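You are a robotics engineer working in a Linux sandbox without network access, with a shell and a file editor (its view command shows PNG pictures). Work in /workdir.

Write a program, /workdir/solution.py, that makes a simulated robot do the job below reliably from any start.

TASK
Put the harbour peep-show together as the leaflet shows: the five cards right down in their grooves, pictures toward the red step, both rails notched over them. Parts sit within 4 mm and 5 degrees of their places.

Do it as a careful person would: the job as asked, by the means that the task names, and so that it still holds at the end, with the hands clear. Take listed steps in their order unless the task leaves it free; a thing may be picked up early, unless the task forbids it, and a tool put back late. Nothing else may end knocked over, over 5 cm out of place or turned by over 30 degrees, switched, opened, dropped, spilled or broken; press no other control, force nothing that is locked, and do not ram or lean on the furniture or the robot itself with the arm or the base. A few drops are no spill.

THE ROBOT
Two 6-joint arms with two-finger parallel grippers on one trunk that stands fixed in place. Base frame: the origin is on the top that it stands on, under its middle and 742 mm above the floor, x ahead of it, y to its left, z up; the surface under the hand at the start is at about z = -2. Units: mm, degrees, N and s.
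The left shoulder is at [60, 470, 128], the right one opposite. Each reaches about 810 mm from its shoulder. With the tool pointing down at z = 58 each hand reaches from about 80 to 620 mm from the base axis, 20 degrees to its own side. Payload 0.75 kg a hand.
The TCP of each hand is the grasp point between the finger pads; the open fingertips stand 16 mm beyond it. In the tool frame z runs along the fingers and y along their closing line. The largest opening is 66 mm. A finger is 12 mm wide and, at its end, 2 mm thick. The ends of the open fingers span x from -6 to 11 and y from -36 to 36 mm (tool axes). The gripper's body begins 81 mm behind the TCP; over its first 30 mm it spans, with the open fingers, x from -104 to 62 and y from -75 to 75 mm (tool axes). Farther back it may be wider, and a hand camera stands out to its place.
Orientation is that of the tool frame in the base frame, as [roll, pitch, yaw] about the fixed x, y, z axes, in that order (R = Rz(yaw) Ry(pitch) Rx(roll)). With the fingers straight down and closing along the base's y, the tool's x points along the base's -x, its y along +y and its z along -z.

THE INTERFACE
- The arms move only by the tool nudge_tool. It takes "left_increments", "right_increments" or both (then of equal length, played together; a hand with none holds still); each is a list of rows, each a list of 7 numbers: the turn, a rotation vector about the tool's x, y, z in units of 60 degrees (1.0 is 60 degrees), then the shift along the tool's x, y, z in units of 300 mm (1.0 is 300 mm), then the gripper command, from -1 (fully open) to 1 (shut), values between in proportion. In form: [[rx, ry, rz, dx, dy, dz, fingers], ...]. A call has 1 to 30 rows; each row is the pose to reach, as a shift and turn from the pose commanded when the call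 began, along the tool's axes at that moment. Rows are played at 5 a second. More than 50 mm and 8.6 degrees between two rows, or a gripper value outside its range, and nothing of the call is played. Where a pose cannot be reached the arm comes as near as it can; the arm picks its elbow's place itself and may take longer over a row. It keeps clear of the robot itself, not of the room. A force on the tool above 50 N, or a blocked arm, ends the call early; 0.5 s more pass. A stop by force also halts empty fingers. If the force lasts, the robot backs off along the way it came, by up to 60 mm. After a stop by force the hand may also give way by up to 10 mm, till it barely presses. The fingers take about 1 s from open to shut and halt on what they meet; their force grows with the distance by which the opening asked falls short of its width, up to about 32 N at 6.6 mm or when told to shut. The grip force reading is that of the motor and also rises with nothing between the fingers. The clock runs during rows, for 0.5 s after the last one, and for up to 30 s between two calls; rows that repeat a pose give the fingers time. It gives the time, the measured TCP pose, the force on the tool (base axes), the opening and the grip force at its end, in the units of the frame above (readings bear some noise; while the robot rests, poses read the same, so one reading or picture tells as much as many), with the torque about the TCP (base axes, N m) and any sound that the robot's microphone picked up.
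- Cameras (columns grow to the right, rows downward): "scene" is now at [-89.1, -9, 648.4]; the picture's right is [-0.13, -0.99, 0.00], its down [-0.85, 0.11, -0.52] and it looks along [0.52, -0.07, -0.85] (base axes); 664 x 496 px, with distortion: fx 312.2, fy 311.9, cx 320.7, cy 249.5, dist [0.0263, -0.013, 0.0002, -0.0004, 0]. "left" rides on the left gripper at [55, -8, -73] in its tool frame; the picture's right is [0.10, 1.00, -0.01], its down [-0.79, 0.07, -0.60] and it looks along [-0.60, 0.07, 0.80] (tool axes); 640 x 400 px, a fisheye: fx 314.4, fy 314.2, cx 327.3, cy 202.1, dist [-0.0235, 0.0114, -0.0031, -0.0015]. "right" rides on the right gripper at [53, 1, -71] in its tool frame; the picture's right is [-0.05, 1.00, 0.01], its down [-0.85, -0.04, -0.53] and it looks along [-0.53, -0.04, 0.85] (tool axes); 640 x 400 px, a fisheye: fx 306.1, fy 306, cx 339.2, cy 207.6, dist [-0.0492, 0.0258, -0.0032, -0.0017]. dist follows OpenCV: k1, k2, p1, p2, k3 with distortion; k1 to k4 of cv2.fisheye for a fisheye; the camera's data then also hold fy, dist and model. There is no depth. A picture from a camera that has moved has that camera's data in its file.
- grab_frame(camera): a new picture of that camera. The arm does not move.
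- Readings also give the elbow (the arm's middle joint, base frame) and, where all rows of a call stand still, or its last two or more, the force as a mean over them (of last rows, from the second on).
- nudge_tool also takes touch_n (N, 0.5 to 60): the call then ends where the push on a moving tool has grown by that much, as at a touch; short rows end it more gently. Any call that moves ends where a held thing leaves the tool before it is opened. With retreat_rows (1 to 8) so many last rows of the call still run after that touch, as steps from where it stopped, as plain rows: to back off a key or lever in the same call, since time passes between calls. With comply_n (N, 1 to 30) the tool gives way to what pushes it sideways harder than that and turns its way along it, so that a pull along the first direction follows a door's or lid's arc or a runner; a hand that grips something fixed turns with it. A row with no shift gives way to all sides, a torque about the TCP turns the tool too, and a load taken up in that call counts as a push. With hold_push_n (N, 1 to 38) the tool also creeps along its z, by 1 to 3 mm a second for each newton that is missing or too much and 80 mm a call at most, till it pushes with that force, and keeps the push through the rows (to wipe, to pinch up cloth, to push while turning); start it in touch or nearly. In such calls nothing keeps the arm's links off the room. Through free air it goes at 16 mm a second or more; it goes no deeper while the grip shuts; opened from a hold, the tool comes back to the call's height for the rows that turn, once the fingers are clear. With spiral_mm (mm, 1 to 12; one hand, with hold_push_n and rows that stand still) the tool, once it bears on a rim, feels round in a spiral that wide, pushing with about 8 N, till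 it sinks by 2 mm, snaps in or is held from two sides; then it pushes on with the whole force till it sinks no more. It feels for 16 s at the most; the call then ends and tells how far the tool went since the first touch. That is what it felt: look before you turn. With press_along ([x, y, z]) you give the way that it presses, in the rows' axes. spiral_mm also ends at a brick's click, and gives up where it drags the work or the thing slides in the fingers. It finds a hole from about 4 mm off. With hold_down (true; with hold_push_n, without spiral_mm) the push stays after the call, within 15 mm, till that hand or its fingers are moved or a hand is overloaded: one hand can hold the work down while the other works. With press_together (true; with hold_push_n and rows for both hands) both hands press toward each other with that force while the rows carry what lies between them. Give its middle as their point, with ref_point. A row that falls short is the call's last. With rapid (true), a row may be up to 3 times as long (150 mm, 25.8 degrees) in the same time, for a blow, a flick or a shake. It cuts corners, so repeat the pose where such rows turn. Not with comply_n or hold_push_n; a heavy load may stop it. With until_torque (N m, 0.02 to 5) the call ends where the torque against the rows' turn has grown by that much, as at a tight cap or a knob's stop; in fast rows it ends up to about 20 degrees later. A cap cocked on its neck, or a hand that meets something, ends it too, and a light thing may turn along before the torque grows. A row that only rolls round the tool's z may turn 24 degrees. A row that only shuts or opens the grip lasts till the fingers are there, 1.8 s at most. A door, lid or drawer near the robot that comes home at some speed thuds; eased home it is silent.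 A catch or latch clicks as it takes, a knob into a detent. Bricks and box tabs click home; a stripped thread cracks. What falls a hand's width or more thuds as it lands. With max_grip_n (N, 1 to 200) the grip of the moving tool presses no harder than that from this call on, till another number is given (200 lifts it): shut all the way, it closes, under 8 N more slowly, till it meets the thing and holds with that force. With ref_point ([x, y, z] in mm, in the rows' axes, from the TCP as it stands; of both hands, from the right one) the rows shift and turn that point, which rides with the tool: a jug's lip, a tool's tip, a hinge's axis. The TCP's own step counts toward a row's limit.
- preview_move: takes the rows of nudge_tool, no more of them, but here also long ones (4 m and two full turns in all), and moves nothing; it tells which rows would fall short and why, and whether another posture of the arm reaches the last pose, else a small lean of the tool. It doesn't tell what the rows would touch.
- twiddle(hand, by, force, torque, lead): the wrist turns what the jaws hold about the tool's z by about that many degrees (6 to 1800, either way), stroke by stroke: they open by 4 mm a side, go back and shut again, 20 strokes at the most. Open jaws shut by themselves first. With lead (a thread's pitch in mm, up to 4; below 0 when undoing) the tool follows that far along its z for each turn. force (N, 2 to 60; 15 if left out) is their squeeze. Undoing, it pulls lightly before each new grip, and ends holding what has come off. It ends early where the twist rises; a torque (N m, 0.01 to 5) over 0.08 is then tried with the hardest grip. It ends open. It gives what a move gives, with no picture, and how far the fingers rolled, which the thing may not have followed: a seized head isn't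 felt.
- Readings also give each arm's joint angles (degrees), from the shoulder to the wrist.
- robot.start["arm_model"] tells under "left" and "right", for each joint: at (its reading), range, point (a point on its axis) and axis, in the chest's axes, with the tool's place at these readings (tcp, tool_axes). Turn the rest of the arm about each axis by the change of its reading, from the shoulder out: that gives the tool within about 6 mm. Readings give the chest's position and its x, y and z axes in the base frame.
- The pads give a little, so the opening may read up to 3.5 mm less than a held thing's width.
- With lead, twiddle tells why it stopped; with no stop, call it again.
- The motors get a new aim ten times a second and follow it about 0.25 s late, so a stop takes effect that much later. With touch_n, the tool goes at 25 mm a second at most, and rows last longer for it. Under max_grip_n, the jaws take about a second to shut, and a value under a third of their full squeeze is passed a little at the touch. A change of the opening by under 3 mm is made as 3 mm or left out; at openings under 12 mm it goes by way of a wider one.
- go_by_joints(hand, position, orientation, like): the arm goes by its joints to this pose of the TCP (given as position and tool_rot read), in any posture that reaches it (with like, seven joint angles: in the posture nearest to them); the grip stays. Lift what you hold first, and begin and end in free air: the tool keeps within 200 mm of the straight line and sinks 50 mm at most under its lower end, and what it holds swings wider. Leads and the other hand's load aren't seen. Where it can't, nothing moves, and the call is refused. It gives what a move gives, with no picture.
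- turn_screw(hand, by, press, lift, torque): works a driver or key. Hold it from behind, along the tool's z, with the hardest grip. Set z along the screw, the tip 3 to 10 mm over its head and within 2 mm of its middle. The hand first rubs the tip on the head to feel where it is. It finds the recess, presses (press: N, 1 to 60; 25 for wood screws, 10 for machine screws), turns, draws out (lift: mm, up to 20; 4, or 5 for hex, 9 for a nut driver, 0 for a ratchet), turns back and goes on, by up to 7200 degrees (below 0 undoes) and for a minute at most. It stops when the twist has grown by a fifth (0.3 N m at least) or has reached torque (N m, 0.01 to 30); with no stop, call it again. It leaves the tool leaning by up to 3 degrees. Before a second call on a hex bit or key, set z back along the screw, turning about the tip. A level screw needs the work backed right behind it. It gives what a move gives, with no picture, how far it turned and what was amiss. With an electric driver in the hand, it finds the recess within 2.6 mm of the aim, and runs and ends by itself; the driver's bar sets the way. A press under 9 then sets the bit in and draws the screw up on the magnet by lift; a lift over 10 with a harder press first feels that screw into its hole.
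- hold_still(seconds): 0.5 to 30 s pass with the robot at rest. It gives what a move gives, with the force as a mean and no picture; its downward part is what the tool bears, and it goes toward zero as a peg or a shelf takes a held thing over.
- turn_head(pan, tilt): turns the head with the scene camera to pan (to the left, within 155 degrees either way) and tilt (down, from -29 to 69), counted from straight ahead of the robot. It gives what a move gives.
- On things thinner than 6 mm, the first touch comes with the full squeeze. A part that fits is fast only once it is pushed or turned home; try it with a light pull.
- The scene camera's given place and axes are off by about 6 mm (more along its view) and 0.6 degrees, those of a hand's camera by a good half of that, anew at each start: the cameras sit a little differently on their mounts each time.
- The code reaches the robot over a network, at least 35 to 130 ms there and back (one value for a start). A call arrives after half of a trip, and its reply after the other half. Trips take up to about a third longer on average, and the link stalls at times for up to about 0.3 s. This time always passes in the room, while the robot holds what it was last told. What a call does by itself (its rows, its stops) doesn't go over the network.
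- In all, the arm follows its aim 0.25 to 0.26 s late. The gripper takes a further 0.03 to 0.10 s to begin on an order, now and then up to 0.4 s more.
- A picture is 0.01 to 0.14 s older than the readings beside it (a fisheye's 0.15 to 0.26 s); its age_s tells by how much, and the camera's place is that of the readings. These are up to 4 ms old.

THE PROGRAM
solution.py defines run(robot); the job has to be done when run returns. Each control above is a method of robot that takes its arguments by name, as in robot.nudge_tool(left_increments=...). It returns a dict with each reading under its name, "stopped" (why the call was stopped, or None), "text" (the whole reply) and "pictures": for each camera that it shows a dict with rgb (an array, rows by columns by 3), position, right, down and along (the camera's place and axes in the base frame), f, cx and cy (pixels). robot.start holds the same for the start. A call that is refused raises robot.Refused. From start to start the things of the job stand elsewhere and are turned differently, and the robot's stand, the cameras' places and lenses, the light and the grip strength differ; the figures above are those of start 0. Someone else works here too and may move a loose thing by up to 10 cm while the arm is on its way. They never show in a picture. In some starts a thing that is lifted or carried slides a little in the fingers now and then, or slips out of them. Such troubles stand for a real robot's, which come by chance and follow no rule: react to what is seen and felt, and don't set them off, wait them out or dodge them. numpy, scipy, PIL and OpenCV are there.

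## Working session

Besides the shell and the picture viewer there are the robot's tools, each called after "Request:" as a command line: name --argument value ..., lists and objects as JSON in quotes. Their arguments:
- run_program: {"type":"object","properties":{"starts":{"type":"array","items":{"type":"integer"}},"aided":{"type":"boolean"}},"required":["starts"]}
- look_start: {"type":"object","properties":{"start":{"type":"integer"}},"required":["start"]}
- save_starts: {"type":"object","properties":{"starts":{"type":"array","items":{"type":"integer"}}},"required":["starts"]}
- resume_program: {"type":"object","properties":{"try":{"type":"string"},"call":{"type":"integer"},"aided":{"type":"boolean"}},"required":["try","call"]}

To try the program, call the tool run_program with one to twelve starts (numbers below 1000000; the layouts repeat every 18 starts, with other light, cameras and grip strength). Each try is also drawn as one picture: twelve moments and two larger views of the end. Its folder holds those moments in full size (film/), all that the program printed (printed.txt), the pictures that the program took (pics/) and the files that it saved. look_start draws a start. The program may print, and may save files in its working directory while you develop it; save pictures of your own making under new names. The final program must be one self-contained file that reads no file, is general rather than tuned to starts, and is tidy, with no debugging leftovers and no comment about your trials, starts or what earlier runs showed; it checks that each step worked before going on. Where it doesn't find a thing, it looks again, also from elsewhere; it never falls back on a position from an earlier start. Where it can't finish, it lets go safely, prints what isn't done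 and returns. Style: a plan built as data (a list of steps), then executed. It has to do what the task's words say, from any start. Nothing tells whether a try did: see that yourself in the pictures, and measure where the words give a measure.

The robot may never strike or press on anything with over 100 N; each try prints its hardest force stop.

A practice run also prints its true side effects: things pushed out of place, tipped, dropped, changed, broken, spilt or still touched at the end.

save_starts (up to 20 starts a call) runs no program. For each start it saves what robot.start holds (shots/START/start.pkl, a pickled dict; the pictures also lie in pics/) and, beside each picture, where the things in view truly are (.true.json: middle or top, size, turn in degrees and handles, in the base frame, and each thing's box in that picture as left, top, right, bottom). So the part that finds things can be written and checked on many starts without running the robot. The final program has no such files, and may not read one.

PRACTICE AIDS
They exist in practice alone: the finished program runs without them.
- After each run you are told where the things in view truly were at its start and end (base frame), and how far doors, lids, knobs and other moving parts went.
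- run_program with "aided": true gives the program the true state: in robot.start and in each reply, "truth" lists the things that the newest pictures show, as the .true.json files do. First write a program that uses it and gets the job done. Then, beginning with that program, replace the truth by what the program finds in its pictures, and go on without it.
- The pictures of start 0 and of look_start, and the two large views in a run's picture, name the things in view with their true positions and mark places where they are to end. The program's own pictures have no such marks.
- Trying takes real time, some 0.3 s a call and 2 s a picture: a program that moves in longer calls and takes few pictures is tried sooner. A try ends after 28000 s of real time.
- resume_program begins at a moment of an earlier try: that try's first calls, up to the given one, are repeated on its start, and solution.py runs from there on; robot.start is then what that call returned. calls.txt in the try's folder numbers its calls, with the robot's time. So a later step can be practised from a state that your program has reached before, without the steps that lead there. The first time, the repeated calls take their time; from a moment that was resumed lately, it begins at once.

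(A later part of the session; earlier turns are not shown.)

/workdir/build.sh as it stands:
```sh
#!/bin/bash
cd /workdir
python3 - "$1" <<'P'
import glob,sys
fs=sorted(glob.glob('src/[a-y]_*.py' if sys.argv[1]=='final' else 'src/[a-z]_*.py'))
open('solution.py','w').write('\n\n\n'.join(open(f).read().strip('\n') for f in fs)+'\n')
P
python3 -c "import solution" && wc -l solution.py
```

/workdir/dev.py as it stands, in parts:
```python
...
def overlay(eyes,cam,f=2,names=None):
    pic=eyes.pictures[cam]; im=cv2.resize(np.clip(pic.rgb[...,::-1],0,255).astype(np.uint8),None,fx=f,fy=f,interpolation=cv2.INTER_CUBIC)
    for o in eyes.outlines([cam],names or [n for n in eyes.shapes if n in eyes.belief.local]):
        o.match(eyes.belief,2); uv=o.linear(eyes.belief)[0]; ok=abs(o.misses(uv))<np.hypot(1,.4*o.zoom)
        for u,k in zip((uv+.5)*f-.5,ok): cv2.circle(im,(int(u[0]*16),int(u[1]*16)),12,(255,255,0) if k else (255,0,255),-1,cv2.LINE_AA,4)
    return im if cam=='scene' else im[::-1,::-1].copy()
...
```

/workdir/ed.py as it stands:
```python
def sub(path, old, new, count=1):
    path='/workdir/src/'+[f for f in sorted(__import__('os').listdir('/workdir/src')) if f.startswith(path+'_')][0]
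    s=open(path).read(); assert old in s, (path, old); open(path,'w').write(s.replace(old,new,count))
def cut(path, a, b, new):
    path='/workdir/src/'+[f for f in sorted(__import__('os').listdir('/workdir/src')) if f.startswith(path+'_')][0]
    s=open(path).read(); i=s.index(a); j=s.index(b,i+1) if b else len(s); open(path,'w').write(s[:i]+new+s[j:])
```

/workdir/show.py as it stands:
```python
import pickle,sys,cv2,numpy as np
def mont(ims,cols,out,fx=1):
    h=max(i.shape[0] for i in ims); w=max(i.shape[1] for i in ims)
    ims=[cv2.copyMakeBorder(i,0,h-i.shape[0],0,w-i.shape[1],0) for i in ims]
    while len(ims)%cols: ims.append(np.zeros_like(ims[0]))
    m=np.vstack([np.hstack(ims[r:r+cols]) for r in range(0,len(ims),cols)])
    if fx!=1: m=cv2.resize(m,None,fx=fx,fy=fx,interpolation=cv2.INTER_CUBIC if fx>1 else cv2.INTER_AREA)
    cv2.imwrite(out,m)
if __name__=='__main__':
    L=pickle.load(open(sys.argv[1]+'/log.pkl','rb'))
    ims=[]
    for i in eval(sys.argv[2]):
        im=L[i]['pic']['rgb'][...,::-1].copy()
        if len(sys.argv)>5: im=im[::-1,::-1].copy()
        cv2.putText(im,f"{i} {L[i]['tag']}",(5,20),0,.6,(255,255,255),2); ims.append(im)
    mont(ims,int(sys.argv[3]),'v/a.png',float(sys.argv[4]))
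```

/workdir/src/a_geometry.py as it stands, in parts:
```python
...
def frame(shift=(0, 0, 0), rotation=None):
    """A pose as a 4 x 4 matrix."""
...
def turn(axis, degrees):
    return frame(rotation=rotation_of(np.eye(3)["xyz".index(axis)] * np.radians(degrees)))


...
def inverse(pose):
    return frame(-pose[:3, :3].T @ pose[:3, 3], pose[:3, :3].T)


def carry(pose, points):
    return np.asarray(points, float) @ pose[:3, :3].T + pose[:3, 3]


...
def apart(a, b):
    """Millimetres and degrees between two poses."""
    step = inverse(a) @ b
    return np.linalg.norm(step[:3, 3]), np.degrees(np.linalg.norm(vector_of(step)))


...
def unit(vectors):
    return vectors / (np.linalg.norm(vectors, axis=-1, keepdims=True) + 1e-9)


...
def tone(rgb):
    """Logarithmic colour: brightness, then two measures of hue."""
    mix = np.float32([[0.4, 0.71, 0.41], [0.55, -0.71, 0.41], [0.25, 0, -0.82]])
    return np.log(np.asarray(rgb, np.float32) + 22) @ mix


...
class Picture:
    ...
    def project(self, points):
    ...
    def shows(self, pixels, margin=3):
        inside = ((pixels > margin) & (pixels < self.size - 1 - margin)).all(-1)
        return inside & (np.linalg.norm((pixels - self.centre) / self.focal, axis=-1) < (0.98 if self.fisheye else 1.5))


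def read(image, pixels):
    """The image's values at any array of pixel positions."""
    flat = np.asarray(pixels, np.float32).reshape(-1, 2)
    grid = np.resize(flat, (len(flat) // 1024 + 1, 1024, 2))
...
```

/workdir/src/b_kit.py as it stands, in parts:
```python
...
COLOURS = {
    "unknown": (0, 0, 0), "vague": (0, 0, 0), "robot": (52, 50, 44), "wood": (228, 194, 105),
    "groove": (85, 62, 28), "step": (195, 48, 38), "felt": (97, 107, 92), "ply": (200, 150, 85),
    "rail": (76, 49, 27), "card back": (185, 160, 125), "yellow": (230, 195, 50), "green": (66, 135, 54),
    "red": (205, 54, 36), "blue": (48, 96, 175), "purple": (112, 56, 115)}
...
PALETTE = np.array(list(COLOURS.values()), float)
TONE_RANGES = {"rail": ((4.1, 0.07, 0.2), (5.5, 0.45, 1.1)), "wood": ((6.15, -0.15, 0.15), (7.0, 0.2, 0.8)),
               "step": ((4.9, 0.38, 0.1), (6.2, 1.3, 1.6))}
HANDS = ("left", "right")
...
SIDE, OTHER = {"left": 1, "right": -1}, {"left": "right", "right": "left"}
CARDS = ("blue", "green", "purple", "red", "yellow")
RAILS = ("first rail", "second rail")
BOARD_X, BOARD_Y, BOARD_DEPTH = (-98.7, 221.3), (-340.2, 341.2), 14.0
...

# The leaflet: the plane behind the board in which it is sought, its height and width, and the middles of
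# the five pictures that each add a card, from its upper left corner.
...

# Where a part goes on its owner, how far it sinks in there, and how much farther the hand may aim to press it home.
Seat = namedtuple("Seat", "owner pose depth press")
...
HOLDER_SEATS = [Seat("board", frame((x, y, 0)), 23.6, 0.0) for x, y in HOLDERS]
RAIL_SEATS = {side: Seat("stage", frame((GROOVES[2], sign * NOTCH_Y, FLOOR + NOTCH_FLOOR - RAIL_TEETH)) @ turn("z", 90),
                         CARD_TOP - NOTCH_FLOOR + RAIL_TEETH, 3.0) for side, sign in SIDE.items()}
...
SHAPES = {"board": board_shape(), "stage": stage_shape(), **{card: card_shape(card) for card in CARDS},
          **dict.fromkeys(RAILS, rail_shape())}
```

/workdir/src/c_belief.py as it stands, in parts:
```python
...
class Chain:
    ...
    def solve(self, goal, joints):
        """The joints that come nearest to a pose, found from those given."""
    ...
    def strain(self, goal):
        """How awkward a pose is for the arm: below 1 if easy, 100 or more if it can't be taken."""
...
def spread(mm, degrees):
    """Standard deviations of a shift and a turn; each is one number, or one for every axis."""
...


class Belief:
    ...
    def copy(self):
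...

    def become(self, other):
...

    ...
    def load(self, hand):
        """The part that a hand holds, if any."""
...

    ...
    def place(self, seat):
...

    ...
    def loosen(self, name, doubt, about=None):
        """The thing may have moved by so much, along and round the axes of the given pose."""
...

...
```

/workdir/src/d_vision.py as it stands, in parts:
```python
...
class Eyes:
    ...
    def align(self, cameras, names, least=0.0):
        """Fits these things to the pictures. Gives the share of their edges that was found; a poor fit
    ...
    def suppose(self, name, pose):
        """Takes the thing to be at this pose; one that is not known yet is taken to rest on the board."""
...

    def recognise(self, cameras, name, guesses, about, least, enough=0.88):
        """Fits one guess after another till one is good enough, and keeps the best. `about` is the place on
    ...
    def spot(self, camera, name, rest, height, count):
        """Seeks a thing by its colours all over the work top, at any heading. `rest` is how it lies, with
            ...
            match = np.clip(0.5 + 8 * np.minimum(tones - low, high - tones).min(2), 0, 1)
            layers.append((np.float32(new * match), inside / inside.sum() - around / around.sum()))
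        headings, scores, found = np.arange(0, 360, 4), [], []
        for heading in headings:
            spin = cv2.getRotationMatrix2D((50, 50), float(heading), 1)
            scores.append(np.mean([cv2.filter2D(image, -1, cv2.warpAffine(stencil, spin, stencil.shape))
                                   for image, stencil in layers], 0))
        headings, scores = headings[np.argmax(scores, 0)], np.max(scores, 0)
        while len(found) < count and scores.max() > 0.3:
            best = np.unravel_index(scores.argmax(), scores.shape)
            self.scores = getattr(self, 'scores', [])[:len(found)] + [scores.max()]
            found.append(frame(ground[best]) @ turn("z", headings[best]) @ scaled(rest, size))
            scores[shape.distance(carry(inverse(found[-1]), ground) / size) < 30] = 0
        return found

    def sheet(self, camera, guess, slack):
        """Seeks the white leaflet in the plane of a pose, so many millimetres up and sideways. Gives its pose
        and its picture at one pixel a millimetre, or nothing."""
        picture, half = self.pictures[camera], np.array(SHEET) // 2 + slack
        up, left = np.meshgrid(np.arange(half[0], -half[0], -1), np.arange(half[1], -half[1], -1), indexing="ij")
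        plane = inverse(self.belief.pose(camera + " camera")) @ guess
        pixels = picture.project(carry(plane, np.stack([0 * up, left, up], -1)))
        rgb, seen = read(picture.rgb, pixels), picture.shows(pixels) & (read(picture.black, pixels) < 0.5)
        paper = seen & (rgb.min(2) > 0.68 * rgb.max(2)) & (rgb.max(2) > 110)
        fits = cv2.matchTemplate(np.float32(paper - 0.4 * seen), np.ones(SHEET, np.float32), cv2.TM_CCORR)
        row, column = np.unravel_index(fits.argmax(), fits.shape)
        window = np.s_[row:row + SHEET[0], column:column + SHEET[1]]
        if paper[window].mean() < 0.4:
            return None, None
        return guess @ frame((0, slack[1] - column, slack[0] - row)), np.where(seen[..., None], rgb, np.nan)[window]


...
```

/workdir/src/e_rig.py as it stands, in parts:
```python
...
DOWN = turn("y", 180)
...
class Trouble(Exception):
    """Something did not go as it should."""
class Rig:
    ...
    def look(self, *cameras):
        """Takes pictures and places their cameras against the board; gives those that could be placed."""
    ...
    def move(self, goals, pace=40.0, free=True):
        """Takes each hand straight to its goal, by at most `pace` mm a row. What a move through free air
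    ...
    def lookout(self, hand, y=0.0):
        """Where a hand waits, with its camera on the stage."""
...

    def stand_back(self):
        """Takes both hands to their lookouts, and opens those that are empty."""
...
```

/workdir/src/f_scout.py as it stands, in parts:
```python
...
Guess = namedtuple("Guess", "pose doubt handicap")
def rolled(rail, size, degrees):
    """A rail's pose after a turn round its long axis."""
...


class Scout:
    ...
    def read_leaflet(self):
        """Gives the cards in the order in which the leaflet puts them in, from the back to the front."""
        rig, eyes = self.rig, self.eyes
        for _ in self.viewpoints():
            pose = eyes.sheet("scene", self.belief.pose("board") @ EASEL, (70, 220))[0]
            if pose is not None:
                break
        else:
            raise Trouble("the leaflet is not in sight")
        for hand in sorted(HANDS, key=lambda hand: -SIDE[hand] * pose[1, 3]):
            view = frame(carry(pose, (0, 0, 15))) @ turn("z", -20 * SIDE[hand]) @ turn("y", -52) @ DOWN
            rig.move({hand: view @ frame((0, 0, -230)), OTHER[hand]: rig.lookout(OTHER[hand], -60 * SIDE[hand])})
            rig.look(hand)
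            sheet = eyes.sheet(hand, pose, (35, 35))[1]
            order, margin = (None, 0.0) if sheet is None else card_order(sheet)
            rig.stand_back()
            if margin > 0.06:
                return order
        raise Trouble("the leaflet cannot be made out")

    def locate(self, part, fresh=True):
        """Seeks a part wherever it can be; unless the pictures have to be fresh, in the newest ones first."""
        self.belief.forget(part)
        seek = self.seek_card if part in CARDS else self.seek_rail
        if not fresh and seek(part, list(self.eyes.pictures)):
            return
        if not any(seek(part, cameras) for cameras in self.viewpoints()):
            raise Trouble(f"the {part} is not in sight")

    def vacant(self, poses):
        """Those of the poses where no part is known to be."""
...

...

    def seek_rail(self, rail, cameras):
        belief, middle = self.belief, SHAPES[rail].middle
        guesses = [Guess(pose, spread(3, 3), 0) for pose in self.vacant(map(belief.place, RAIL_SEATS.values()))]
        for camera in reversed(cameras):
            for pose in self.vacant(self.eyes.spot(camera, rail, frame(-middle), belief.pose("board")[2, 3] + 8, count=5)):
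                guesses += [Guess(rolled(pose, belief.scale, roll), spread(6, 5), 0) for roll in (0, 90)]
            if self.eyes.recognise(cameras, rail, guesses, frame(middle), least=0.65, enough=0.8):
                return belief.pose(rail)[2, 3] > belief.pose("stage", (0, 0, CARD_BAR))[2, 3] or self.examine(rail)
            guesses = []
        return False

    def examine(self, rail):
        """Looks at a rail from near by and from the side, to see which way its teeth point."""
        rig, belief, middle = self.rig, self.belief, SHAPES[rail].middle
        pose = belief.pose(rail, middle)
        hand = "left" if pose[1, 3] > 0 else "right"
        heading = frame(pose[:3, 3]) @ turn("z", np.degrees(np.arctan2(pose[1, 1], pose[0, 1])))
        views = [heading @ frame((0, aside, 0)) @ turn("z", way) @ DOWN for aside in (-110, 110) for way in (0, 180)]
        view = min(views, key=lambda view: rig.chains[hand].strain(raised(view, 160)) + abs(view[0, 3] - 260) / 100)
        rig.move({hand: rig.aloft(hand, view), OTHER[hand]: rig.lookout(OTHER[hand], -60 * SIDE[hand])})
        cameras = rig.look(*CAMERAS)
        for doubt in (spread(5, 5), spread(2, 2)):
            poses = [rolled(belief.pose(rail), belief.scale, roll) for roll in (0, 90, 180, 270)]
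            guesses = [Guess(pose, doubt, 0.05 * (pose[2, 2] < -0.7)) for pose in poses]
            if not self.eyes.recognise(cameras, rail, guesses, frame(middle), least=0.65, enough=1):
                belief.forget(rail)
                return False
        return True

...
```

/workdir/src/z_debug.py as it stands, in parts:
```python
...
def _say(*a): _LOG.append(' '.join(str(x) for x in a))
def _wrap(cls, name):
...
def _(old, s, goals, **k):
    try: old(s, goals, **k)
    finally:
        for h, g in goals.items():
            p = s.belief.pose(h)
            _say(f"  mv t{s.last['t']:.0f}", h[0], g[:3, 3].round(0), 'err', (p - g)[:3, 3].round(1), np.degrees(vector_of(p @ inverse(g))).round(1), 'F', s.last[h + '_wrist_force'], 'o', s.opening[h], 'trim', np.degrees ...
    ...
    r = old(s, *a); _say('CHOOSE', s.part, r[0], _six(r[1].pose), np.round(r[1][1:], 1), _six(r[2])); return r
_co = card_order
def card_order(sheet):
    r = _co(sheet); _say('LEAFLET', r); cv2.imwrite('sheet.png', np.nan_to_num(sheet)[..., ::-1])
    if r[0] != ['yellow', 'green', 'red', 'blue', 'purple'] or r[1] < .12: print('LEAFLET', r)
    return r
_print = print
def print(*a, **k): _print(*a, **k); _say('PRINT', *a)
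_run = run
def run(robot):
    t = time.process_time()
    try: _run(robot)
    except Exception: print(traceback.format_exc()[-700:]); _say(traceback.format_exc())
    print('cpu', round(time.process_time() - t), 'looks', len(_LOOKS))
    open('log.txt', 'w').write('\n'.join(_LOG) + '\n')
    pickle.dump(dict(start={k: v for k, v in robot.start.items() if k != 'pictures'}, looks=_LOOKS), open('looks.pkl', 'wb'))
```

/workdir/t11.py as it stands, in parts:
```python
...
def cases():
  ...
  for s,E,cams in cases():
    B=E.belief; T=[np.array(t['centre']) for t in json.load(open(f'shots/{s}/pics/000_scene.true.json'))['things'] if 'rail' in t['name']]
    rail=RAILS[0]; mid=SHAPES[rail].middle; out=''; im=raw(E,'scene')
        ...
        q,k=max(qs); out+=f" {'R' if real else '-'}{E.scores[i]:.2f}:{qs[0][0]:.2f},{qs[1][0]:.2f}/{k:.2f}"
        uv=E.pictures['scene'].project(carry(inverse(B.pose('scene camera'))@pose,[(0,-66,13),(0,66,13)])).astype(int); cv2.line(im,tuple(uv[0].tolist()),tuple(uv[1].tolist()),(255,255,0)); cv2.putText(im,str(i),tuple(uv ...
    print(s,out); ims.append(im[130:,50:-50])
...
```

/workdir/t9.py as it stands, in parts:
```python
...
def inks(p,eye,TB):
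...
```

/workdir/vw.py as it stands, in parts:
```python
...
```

```bash
cd /workdir && python3 - <<'E'
from ed import *
sub('b','(5.5, 0.45, 1.1)','(5.42, 0.45, 0.92)')
E
cat > t13.py <<'E'
from t11 import *
ims=[]
for s,E,cams in cases():
    B=E.belief; T=[np.array(t['centre']) for t in json.load(open(f'shots/{s}/pics/000_scene.true.json'))['things'] if 'rail' in t['name']]
    rail=RAILS[0]; mid=SHAPES[rail].middle; n=0
    for c,j in zip(('yellow','blue','red','purple','green'),range(5)): E.suppose(c,B.place(HOLDER_SEATS[j]))
    for i,pose in enumerate(E.spot('scene',rail,frame(-mid),B.pose('board')[2,3]+8,count=5)):
        c=carry(pose,mid); real=min(np.linalg.norm((c-t)[:2]) for t in T)<35; n+=real
        b=B.copy(); E.suppose(rail,pose); B.loosen(rail,spread(6,5),B.pose(rail,mid)); q=E.align(cams,[rail])
        if (real and q<.8) or (not real and (q>.8 and E.scores[i]>.5 or E.scores[i]>.75)):
            uv=E.pictures['scene'].project(carry(inverse(B.pose('scene camera')),B.pose(rail,mid)[:3,3]))
            im=cv2.getRectSubPix(overlay(E,'scene',3,[rail]),(260,220),tuple(map(float,uv*3))); cv2.putText(im,f"{s} {'R' if real else '-'} {E.scores[i]:.2f} {q:.2f} z{B.pose(rail,mid)[2,3]:.0f}",(5,20),0,.55,(255,255,255),2); ims.append(im)
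        B.become(b)
    if n<2: print(s,'missing')
mont(ims[:30],6,'v/a.png')
E
python3 t13.py | grep -v stage
```

```text
(no output)
```

View /workdir/v/a.png

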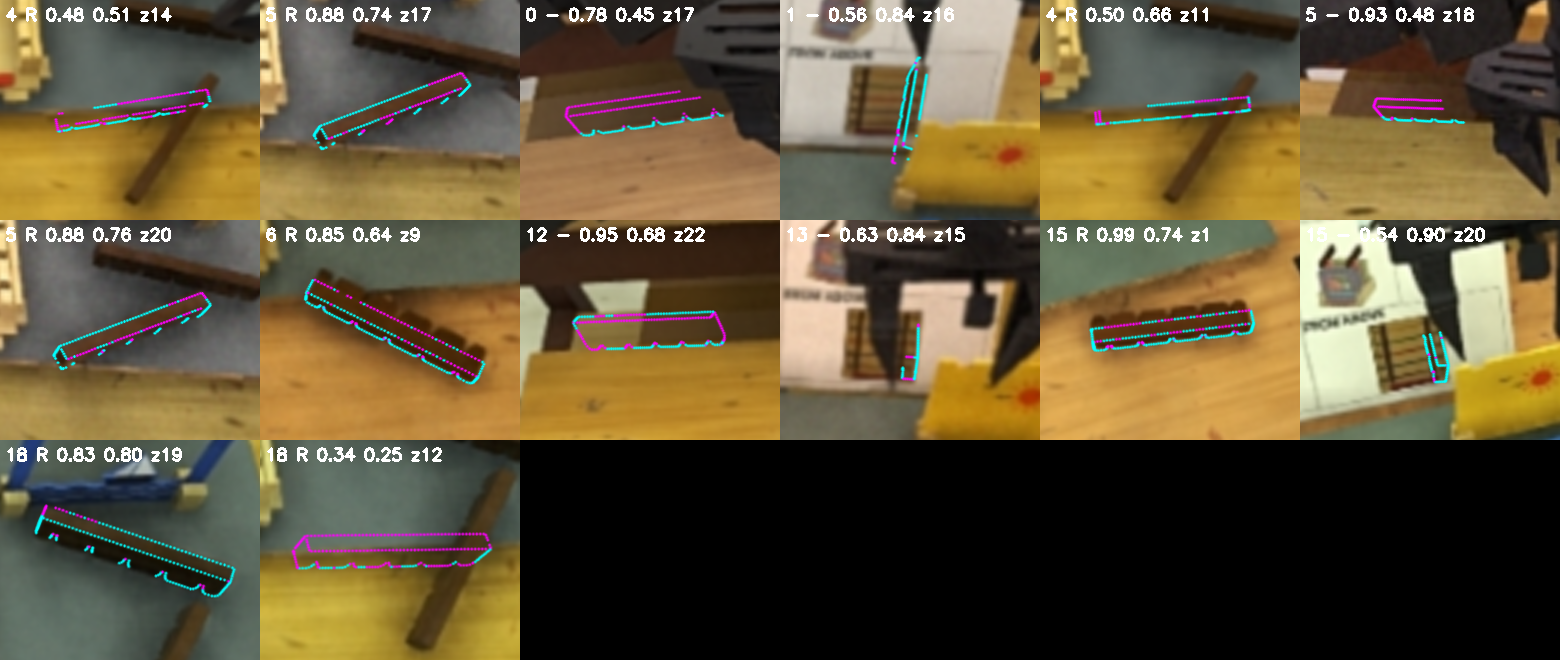

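```bash
cd /workdir && python3 - <<'E'
from ed import *
sub('d',"scores.max() > 0.3:","scores.max() > 0.5:")
sub('d',"            self.scores = getattr(self, 'scores', [])[:len(found)] + [scores.max()]\n","")
cut('f','    def seek_rail(','    def examine(','''    def seek_rail(self, rail, cameras):
        belief, eyes, middle = self.belief, self.eyes, SHAPES[rail].middle
        guesses = [Guess(pose, spread(3, 3), 0) for pose in self.vacant(map(belief.place, RAIL_SEATS.values()))]
        if eyes.recognise(cameras, rail, guesses, frame(middle), least=0.7):
            return True
        board = belief.pose("board")
        poses = [pose for camera in cameras[::-1] for pose in eyes.spot(camera, rail, frame(-middle), board[2, 3] + 8, count=6)]
        for pose in poses:
            if carry(inverse(board), pose[:3, 3])[0] < BOARD_X[1]:
                guesses = [Guess(rolled(pose, belief.scale, roll), spread(6, 5), 0) for roll in (0, 90, 270)]
                if eyes.recognise(cameras, rail, guesses, frame(middle), least=0.6) and self.examine(rail):
                    return True
        return False

''')
E
./build.sh
```

```text
1490 solution.py
```

Request:
run_program --starts '[6,15,3,5]'

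```text
start 6: the program ran to its end; ended at 92 s after 77 calls; force stops 0; side effects: none; picture: runs/009_start6/film.png
truly, at the start (base frame, mm): yellow sky card middle [450.0, -251.0, 61.0], turned -92.0 degrees; green hills card middle [274.0, 159.0, 52.0], turned -92.0 degrees; red houses card middle [461.0, 162.0, 55.0], turned -92.0 degrees; blue boat card middle [347.0, -239.0, 57.0], turned -92.0 degrees; purple curtain card middle [369.0, 140.0, 61.0], turned -92.0 degrees; notched rail middle [296.0, -237.0, 21.0], turned 177.0 degrees; notched rail middle [180.0, -209.0, 9.0], turned -2.0 degrees; grooved stage middle [305.0, -46.0, 30.0], turned -92.0 degrees; peep-show board middle [362.0, -47.0, 13.0], turned -92.0 degrees; peep-show leaflet middle [632.0, -55.0, 128.0], turned -92.0 degrees
truly, at the end (base frame, mm): yellow sky card middle [450.0, -251.0, 61.0], turned -92.0 degrees; green hills card middle [274.0, 159.0, 52.0], turned -92.0 degrees; red houses card middle [461.0, 162.0, 55.0], turned -92.0 degrees; blue boat card middle [347.0, -239.0, 57.0], turned -92.0 degrees; purple curtain card middle [369.0, 140.0, 61.0], turned -92.0 degrees; notched rail middle [296.0, -237.0, 21.0], turned 177.0 degrees; notched rail middle [180.0, -209.0, 9.0], turned -2.0 degrees; grooved stage middle [305.0, -46.0, 30.0], turned -92.0 degrees; peep-show board middle [362.0, -47.0, 13.0], turned -92.0 degrees
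[ WARN:0@23.880] global loadsave.cpp:1063 imwrite_ Unsupported depth image for selected encoder is fallbacked to CV_8U.
LEAFLET (None, 0.0)
LEAFLET (None, 0.0)
Could not read the leaflet: the leaflet cannot be made out.
LEAFLET (None, 0.0)
LEAFLET (None, 0.0)
Could not read the leaflet: the leaflet cannot be made out.
LEAFLET (None, 0.0)
LEAFLET (None, 0.0)
Could not read the leaflet: the leaflet cannot be made out.
LEAFLET (None, 0.0)
LEAFLET (None, 0.0)
Could not read the leaflet: the leaflet cannot be made out.
LEAFLET (None, 0.0)
LEAFLET (None, 0.0)
Could not read the leaflet: the leaflet cannot be made out.
Not done: read the leaflet; put card 1 into its groove; put card 2 into its groove; put card 3 into its groove; put card 4 into its groove; put card 5 into its groove; find the rails; notch the right rail over the cards; notch the left rail over the cards; check that both rails still sit.
cpu 12 looks 23

start 15: the program ran to its end; ended at 97 s after 77 calls; force stops 0; side effects: none; picture: runs/009_start15/film.png
truly, at the start (base frame, mm): yellow sky card middle [427.0, -243.0, 61.0], turned -91.0 degrees; green hills card middle [250.0, 164.0, 53.0], turned -91.0 degrees; red houses card middle [437.0, 168.0, 56.0], turned -91.0 degrees; blue boat card middle [324.0, -231.0, 58.0], turned -91.0 degrees; purple curtain card middle [342.0, 145.0, 61.0], turned -91.0 degrees; notched rail middle [279.0, -231.0, 22.0], turned 170.0 degrees; notched rail middle [142.0, -234.0, 2.0], turned -11.0 degrees; grooved stage middle [281.0, -40.0, 31.0], turned -91.0 degrees; peep-show board middle [338.0, -41.0, 14.0], turned -91.0 degrees; peep-show leaflet middle [612.0, -60.0, 129.0], turned -93.0 degrees
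truly, at the end (base frame, mm): yellow sky card middle [427.0, -243.0, 61.0], turned -91.0 degrees; green hills card middle [250.0, 164.0, 53.0], turned -91.0 degrees; red houses card middle [437.0, 168.0, 56.0], turned -91.0 degrees; blue boat card middle [324.0, -231.0, 58.0], turned -91.0 degrees; purple curtain card middle [342.0, 145.0, 61.0], turned -91.0 degrees; notched rail middle [279.0, -231.0, 22.0], turned 170.0 degrees; notched rail middle [142.0, -234.0, 2.0], turned -11.0 degrees; grooved stage middle [281.0, -40.0, 31.0], turned -91.0 degrees; peep-show board middle [338.0, -41.0, 14.0], turned -91.0 degrees
[ WARN:0@24.442] global loadsave.cpp:1063 imwrite_ Unsupported depth image for selected encoder is fallbacked to CV_8U.
LEAFLET (['green', 'blue', 'purple', 'yellow', 'red'], np.float32(0.010334497))
LEAFLET (None, 0.0)
Could not read the leaflet: the leaflet cannot be made out.
LEAFLET (['yellow', 'blue', 'green', 'red', 'purple'], np.float32(0.021551903))
LEAFLET (None, 0.0)
Could not read the leaflet: the leaflet cannot be made out.
LEAFLET (['yellow', 'blue', 'green', 'red', 'purple'], np.float32(0.01616927))
LEAFLET (None, 0.0)
Could not read the leaflet: the leaflet cannot be made out.
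LEAFLET (['yellow', 'green', 'red', 'blue', 'purple'], np.float32(0.030680535))
LEAFLET (None, 0.0)
Could not read the leaflet: the leaflet cannot be made out.
LEAFLET (['yellow', 'green', 'red', 'blue', 'purple'], np.float32(0.018364854))
LEAFLET (None, 0.0)
Could not read the leaflet: the leaflet cannot be made out.
Not done: read the leaflet; put card 1 into its groove; put card 2 into its groove; put card 3 into its groove; put card 4 into its groove; put card 5 into its groove; find the rails; notch the right rail over the cards; notch the left rail over the cards; check that both rails still sit.
cpu 12 looks 23

start 3: the program ran to its end; ended at 99 s after 77 calls; force stops 0; side effects: none; picture: runs/009_start3/film.png
truly, at the start (base frame, mm): yellow sky card middle [450.0, -294.0, 67.0], turned -91.0 degrees; green hills card middle [262.0, 126.0, 58.0], turned -91.0 degrees; red houses card middle [455.0, 133.0, 61.0], turned -91.0 degrees; blue boat card middle [344.0, -283.0, 63.0], turned -91.0 degrees; purple curtain card middle [360.0, 108.0, 67.0], turned -91.0 degrees; notched rail middle [282.0, -304.0, 25.0], turned -179.0 degrees; notched rail middle [133.0, -273.0, 12.0], turned -59.0 degrees; grooved stage middle [297.0, -84.0, 35.0], turned -91.0 degrees; peep-show board middle [356.0, -85.0, 17.0], turned -91.0 degrees; peep-show leaflet middle [626.0, -88.0, 131.0], turned -91.0 degrees; yellow t-shirt middle [377.0, -712.0, 35.0], its own corners (two of the hem, then the upper outer ends) [[315.0, -716.0, 4.0], [369.0, -717.0, 5.0], [409.0, -814.0, 4.0], [325.0, -641.0, 4.0]], the middle of its top edge [469.0, -726.0, 7.0], 20% lying open; round brush middle [775.0, -206.0, 247.0], turned -2.0 degrees; round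 brush middle [805.0, -251.0, 254.0], turned -2.0 degrees; shirt tray middle [373.0, -725.0, 29.0], turned -91.0 degrees; grey stoneware pot middle [812.0, -212.0, 196.0], turned -2.0 degrees; round brush middle [818.0, -176.0, 239.0], turned -2.0 degrees
truly, at the end (base frame, mm): yellow sky card middle [450.0, -294.0, 67.0], turned -91.0 degrees; green hills card middle [262.0, 126.0, 58.0], turned -91.0 degrees; red houses card middle [455.0, 133.0, 61.0], turned -91.0 degrees; blue boat card middle [344.0, -283.0, 63.0], turned -91.0 degrees; purple curtain card middle [360.0, 108.0, 67.0], turned -91.0 degrees; notched rail middle [282.0, -304.0, 25.0], turned -179.0 degrees; notched rail middle [133.0, -273.0, 12.0], turned -59.0 degrees; grooved stage middle [297.0, -84.0, 35.0], turned -91.0 degrees; peep-show board middle [356.0, -85.0, 17.0], turned -91.0 degrees
[ WARN:0@24.869] global loadsave.cpp:1063 imwrite_ Unsupported depth image for selected encoder is fallbacked to CV_8U.
LEAFLET (None, 0.0)
LEAFLET (None, 0.0)
Could not read the leaflet: the leaflet cannot be made out.
LEAFLET (None, 0.0)
LEAFLET (None, 0.0)
Could not read the leaflet: the leaflet cannot be made out.
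LEAFLET (None, 0.0)
LEAFLET (None, 0.0)
Could not read the leaflet: the leaflet cannot be made out.
LEAFLET (None, 0.0)
LEAFLET (None, 0.0)
Could not read the leaflet: the leaflet cannot be made out.
LEAFLET (None, 0.0)
LEAFLET (None, 0.0)
Could not read the leaflet: the leaflet cannot be made out.
Not done: read the leaflet; put card 1 into its groove; put card 2 into its groove; put card 3 into its groove; put card 4 into its groove; put card 5 into its groove; find the rails; notch the right rail over the cards; notch the left rail over the cards; check that both rails still sit.
cpu 12 looks 23

start 5: the program ran to its end; ended at 431 s after 394 calls; force stops 0; side effects: none; picture: runs/009_start5/film.png
truly, at the start (base frame, mm): yellow sky card middle [406.0, -220.0, 58.0], turned -85.0 degrees; green hills card middle [175.0, 182.0, 50.0], turned -85.0 degrees; red houses card middle [368.0, 208.0, 52.0], turned -85.0 degrees; blue boat card middle [299.0, -220.0, 55.0], turned -85.0 degrees; purple curtain card middle [272.0, 173.0, 58.0], turned -85.0 degrees; notched rail middle [238.0, -252.0, 17.0], turned -6.0 degrees; notched rail middle [178.0, -209.0, 17.0], turned 29.0 degrees; grooved stage middle [231.0, -26.0, 27.0], turned -85.0 degrees; peep-show board middle [290.0, -20.0, 9.0], turned -85.0 degrees; peep-show leaflet middle [568.0, -20.0, 123.0], turned -85.0 degrees; round brush middle [735.0, -194.0, 251.0], turned -51.0 degrees; round brush middle [749.0, -139.0, 243.0], turned -51.0 degrees
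truly, at the end (base frame, mm): yellow sky card middle [292.0, -22.0, 70.0], turned -85.0 degrees; green hills card middle [265.0, -21.0, 61.0], turned -85.0 degrees; red houses card middle [237.0, -25.0, 64.0], turned -85.0 degrees; blue boat card middle [210.0, -29.0, 66.0], turned -85.0 degrees; purple curtain card middle [183.0, -31.0, 70.0], turned -85.0 degrees; notched rail middle [242.0, -76.0, 122.0], turned -85.0 degrees; notched rail middle [233.0, 24.0, 122.0], turned -85.0 degrees; grooved stage middle [231.0, -26.0, 27.0], turned -85.0 degrees; peep-show board middle [290.0, -20.0, 9.0], turned -85.0 degrees
[ WARN:0@24.718] global loadsave.cpp:1063 imwrite_ Unsupported depth image for selected encoder is fallbacked to CV_8U.
LEAFLET (None, 0.0)
LEAFLET (None, 0.0)
Could not read the leaflet: the leaflet cannot be made out.
LEAFLET (None, 0.0)
yel 0.8 1.5 1.6; gre 0.5 0.4 0.5; red 0.5 0.5 1.9; blu 0.4 0.5 0.7; pur 0.7 0.4 0.8; sec 0.6 0.7 0.5; Could not notch the left rail over the cards: the first rail caught on the rim of its seat.
fir 1.2 0.6 0.5; The peep-show is together.
cpu 77 looks 74
```

```bash
cd /workdir && python3 vw.py 009_start15 "4r 5l 8r" 0.8 3; cp v/a.png v/b.png; python3 vw.py 009_start5 "4r 5l 9l" 0.8 3; python3 -c "
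import cv2,numpy as np
from show import mont
mont([cv2.imread('v/b.png'),cv2.imread('v/a.png'),np.hstack([cv2.imread(f'runs/009_start{s}/sheet.png') for s in (15,5,3)])],1,'v/a.png')"; grep -n -A40 "INSERT first" runs/009_start5/log.txt | cut -c1-200 | head -48
```

```text
427:INSERT first rail
428-  mv t372 r [248.  26. 181.] err [-2.2  1.1 -7.1] [-1.   0.2  0.1] F [-3.0, -11.3, -3.9] o 10.9 trim [-0.2 -0.5 -0.1  0.5  0.2 -0.2] 
429-  mv t372 l [128. 207. 186.] err [ 0.3  1.3 -1.4] [ 0.2  0.2 -0.1] F [-0.6, -1.7, 1.7] o 65.8 trim [-0.4  0.7 -0.4  0.7  0.  -0.7] 
430-  mv t373 r [248.  26. 170.] err [ 0.7  0.7 -3.2] [-0.3  0.2  0. ] F [4.4, 12.1, 1.5] o 10.9 trim [-0.2 -0.9  0.2  0.4  0.  -0.2] {'pace': 25}
431- LOOK 61 ('left', 'right', 'scene') | l:l 1.00 0.0 | l:s 0.89 0.9 | r:s 0.89 1.1 | s:s 0.87 0.1
432-   al first rail 0.83 [-0.1  0.1  0.5  0.2 -0.1 -0. ]
433-   al first rail 0.87 [-0.1  0.1  0.5  0.2 -0.1 -0.1]
434-   al first rail 0.83 [-0.1  0.1  0.5  0.1 -0.2  0.1]
435-   miss first rail [[0.4, -1.3, 32.0], [0.2, -1.3, 32.9]]
436-  mv t376 r [249.  27. 158.] err [-0.2  0.6 -0.5] [-0.3 -0.   0.1] F [4.0, 11.4, 2.9] o 10.9 trim [-0.2 -1.3  0.8  0.5 -0.4 -0.1] {'pace': 8}
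437- LOOK 62 ('left', 'right', 'scene') | l:l 1.00 0.0 | l:s 0.88 0.1 | r:s 0.89 0.6 | s:s 0.87 0.1
438-   al first rail 0.85 [ 0.3  0.2 -0.1 -0.1 -0.6  0.1]
439-   al first rail 0.83 [ 0.4  0.2 -0.1 -0.2 -1.   0.3]
440-   al first rail 0.88 [ 0.6  0.2 -0.  -0.1 -1.2  0. ]
441-   miss first rail [[0.8, -0.0, 23.7], [0.5, -0.0, 23.3]]
442-  mv t379 r [249.  27. 154.] err [ 0.1 -0.7 -4. ] [-0.   0.2 -0. ] F [1.6, 3.4, 1.5] o 10.9 trim [-0.1 -1.1 -0.2  0.4  0.3 -0.1] {'pace': 8}
443- LOOK 63 ('left', 'right', 'scene') | l:l 1.00 0.0 | l:s 0.89 0.1 | r:s 0.86 0.3 | s:s 0.86 0.0
444-   al first rail 0.85 [ 0.  -0.1  0.2 -0.1 -0.2  0.1]
445-   al first rail 0.82 [ 0.1 -0.   0.2 -0.1 -0.5  0.3]
446-   al first rail 0.87 [ 0.2 -0.1  0.2 -0.1 -0.8  0.2]
447-   miss first rail [[-0.5, 0.0, 16.4], [-0.7, 0.0, 16.7]]
448-  mv t382 r [249.  27. 147.] err [-0.4 -0.8  1.7] [-0.1  0.   0.1] F [-2.0, -6.0, -2.1] o 10.9 trim [-0.1 -1.1 -0.2  0.4  0.3 -0.1] {'pace': 8, 'free': False}
449-  mv t383 r [249.  27. 144.] err [-0.3 -0.4  4. ] [-0.   0.   0.1] F [-0.1, 0.2, 1.8] o 10.9 trim [-0.1 -1.1 -0.2  0.4  0.3 -0.1] {'pace': 8, 'free': False}
450- LOOK 64 ('left', 'right', 'scene') | l:l 1.00 0.0 | l:s 0.89 0.1 | r:s 0.87 0.5 | s:s 0.86 0.1
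451-   al first rail 0.81 [ 0.1 -0.1 -0.2 -0.  -0.  -0.1]
452-   al first rail 0.81 [ 0.2  0.  -0.1  0.  -0.2 -0.2]
453-   al first rail 0.85 [ 0.2 -0.1 -0.2 -0.  -0.4 -0.2]
454-   miss first rail [[-0.4, 0.0, 14.0], [-0.3, 0.0, 13.9]]
455-PRINT Could not notch the left rail over the cards: the first rail caught on the rim of its seat.
456-  mv t386 r [249.  26. 188.] err [-1.1 -1.2  4.4] [ 0.2 -0.1  0.1] F [-3.4, -9.6, -4.4] o 10.9 trim [-0.1 -1.1 -0.2  0.4  0.3 -0.1] {'pace': 20, 'free': False}
457-  mv t390 l [133. 157. 186.] err [-0.3 -0.3 -4.4] [ 0.9  0.1 -0. ] F [-1.5, 3.6, -1.2] o 65.8 trim [-0.6  0.1 -0.4  0.8 -0.1 -0.9] 
458-  mv t390 r [ 164. -222.  228.] err [-1.9 -3.9  6.4] [ 1.8 -0.6 -0.2] F [1.2, 3.1, 0.7] o 10.9 trim [-0.1  0.5 -0.5  0.3  0.6 -0.2] 
459- LOOK 65 ('left', 'right', 'scene') | l:l 1.00 0.0 | l:s 0.85 0.7 | r:s 0.84 0.5 | s:s 0.84 0.1
460:INSERT first rail
461-  mv t398 r [217.  23. 180.] err [ 0.4  0.5 -7.1] [-1.3  0.3 -0.1] F [-3.0, -8.6, -3.3] o 10.9 trim [-0.1 -0.6  0.2  0.4 -0.2 -0.3] 
462-  mv t398 l [129. 207. 186.] err [ 0.1 -0.7  4.8] [-0.6 -0.   0.1] F [0.6, -5.2, 1.2] o 65.8 trim [-0.6  0.4  0.   0.8 -0.4 -1. ] 
463-  mv t399 r [217.  23. 169.] err [-1.3  0.6 -4.1] [-0.4  0.3  0.4] F [3.6, 10.9, 2.5] o 10.9 trim [-0.2 -0.9  0.2  0.3 -0.1 -0.1] {'pace': 25}
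464- LOOK 66 ('left', 'right', 'scene') | l:l 0.99 0.0 | l:s 0.89 0.5 | r:s 0.89 0.8 | s:s 0.85 0.0
465-   al first rail 0.85 [-0.1 -0.1 -0.2  0.   0.3 -0. ]
466-   al first rail 0.84 [-0.4 -0.2 -0.2  0.1  0.8  0. ]
467-   al first rail 0.84 [-0.8 -0.3 -0.2  0.1  1.7  0. ]
468-   miss first rail [[0.2, -1.6, 31.1], [-0.6, -1.6, 30.5]]
469-  mv t402 r [217.  24. 158.] err [ 1.7 -0.5  0.5] [-0.1  0.   0. ] F [2.1, 10.0, 1.7] o 10.9 trim [-0.  -1.   0.5  0.3 -0.4  0.1] {'pace': 8}
470- LOOK 67 ('left', 'right', 'scene') | l:l 0.98 0.0 | l:s 0.89 0.0 | r:s 0.89 0.2 | s:s 0.85 0.1
471-   al first rail 0.92 [-0.2 -0.1  0.2  0.4  0.3  0.1]
472-   miss first rail [[0.6, 1.5, 24.4], [0.5, 1.5, 25.1]]
473-  mv t404 r [218.  24. 154.] err [-1.4  0.2 -1.8] [ 0.1 -0.2 -0.1] F [-1.4, -3.7, 0.6] o 10.9 trim [-0.2 -0.9 -0.1  0.4  0.1 -0.2] {'pace': 8}
474- LOOK 68 ('left', 'right', 'scene') | l:l 0.98 0.0 | l:s 0.89 0.1 | r:s 0.90 0.2 | s:s 0.84 0.0
```

View /workdir/v/a.png

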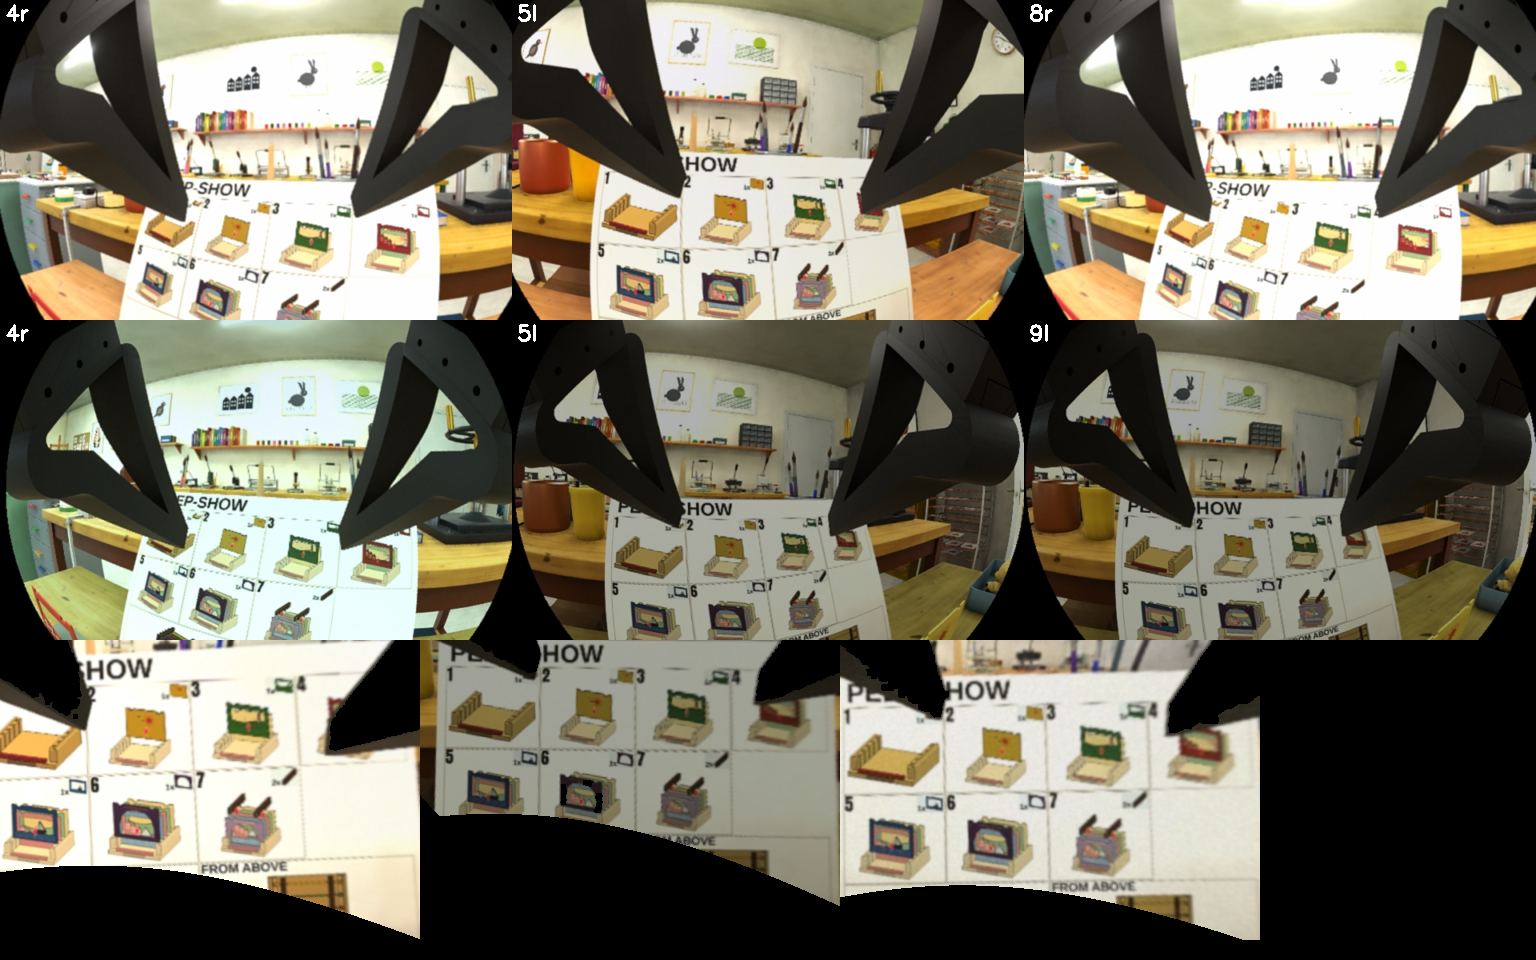

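```bash
cd /workdir && python3 - <<'E'
from ed import *
cut('b','# The leaflet:','# Where a part goes','''# The leaflet: the plane behind the board in which it is sought, its height and width, and where the five
# pictures that each add a card are, to the left of its middle and above it.
EASEL = frame((305, 0, 118)) @ turn("y", 28)
SHEET, PANEL = (300, 420), (60, 60)
PANELS = ((50, 68), (-50, 68), (-150, 68), (150, -20), (50, -20))

''')
cut('d','    def sheet(',None,'''    def flatten(self, camera, pose, size):
        """The picture of a rectangle round a pose in its y-z plane, at a pixel a millimetre, and what of it is in view."""
        picture = self.pictures[camera]
        up, left = np.meshgrid(*(side / 2 - np.arange(side) for side in size), indexing="ij")
        pixels = picture.project(carry(inverse(self.belief.pose(camera + " camera")) @ pose, np.dstack([0 * up, left, up])))
        return read(picture.rgb, pixels), picture.shows(pixels)

    def sheet(self, camera, guess):
        """The pose of the white leaflet in the plane of a guess, if it is there."""
        rgb, seen = self.flatten(camera, guess, (440, 860))
        paper = seen & (rgb.min(2) > 0.68 * rgb.max(2)) & (rgb.max(2) > 0.55 * np.percentile(rgb.max(2), 90))
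        rows, columns = fullest(paper - 0.4 * seen, SHEET)
        if paper[rows, columns].mean() < 0.55:
            return None
        up, left = (np.subtract(paper.shape, SHEET) / 2) - (rows.start, columns.start)
        return guess @ frame((0, left, up))

    def ink(self, camera, panel):
        """The hue of the strongest ink in one of the leaflet's pictures, against that of the paper."""
        rgb, seen = self.flatten(camera, panel, np.add(PANEL, 56))
        paper = np.percentile(rgb.reshape(-1, 3), 80, axis=0)
        pixels = rgb[fullest(seen & ((rgb / paper).min(2) < 0.75), PANEL)].reshape(-1, 3)
        strongest = pixels[np.argsort((pixels / paper).min(1))[:400]]
        return (tone(strongest).mean(0) - tone(paper))[1:]


def fullest(image, size):
    """The window of this size in which an image sums highest."""
    sums = cv2.matchTemplate(np.float32(image), np.ones(size, np.float32), cv2.TM_CCORR)
    return tuple(slice(first, first + side) for first, side in zip(np.unravel_index(sums.argmax(), sums.shape), size))


def card_order(inks):
    """The cards that these inks stand for, and how clearly they are told apart."""
    hues = tone([COLOURS[card] for card in CARDS])[:, 1:]
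    order = linear_sum_assignment(-np.array(inks) @ hues.T)[1]
    margin = min((inks[i] - inks[j]) @ unit(hues[order[i]] - hues[order[j]]) for i, j in combinations(range(5), 2))
    return [CARDS[index] for index in order], margin
''')
cut('f','            pose = eyes.sheet("scene"','    def locate(','''            sheet = eyes.sheet("scene", self.belief.pose("board") @ EASEL)
            if sheet is not None:
                break
        else:
            raise Trouble("the leaflet is not in sight")
        for hand in sorted(HANDS, key=lambda hand: -SIDE[hand] * sheet[1, 3]):
            order, margin = card_order([self.read_panel(hand, sheet @ frame((0, *spot))) for spot in PANELS])
            rig.stand_back()
            if margin > 0.06:
                return order
        raise Trouble("the leaflet cannot be made out")

    def read_panel(self, hand, panel):
        rig, other = self.rig, OTHER[hand]
        views = [frame(panel[:3, 3]) @ turn("z", -slant * SIDE[hand]) @ turn("y", -48) @ DOWN @ frame((35, 0, -190))
                 for slant in (15, 25, 35, 45, 55)]
        view = min(views, key=lambda view: max(rig.chains[hand].strain(view), 1))
        rig.move({hand: view, other: rig.lookout(other, 120 * SIDE[other])})
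        rig.look(hand)
        return self.eyes.ink(hand, panel)

''')
cut('z','_co = card_order','_print = print','''_co = card_order
def card_order(inks):
    r = _co(inks); _say('LEAFLET', r, np.round(inks, 2).tolist())
    if r[0] != ['yellow', 'green', 'red', 'blue', 'purple'] or r[1] < .12: print('LEAFLET', r)
    return r
_MOVES = []
@_wrap(Rig, 'play')
def _(old, s, paths):
    q0 = {h: s.belief.joints[h].copy() for h in paths}
    old(s, paths)
    for h in paths:
        q = s.belief.joints[h]
        _MOVES.append(dict(h=h, q0=q0[h], q=q.copy(), cmd=s.chains[h].solve(s.command[h], q), trim=s.trim[h].copy(), slack=s.slack[h].copy(), n=len(paths[h]), t=s.last['t'], F=s.last[h + '_wrist_force'], load=s.belief.load(h), free=getattr(s, '_free', None)))
''')
sub('z',"    try: old(s, goals, **k)\n    finally:\n","    s._free = k.get('free', True)\n    try: old(s, goals, **k)\n    finally:\n        s._free = None\n")
sub('z',"looks=_LOOKS)","looks=_LOOKS, moves=_MOVES)")
E
./build.sh
```

```text
1512 solution.py
```

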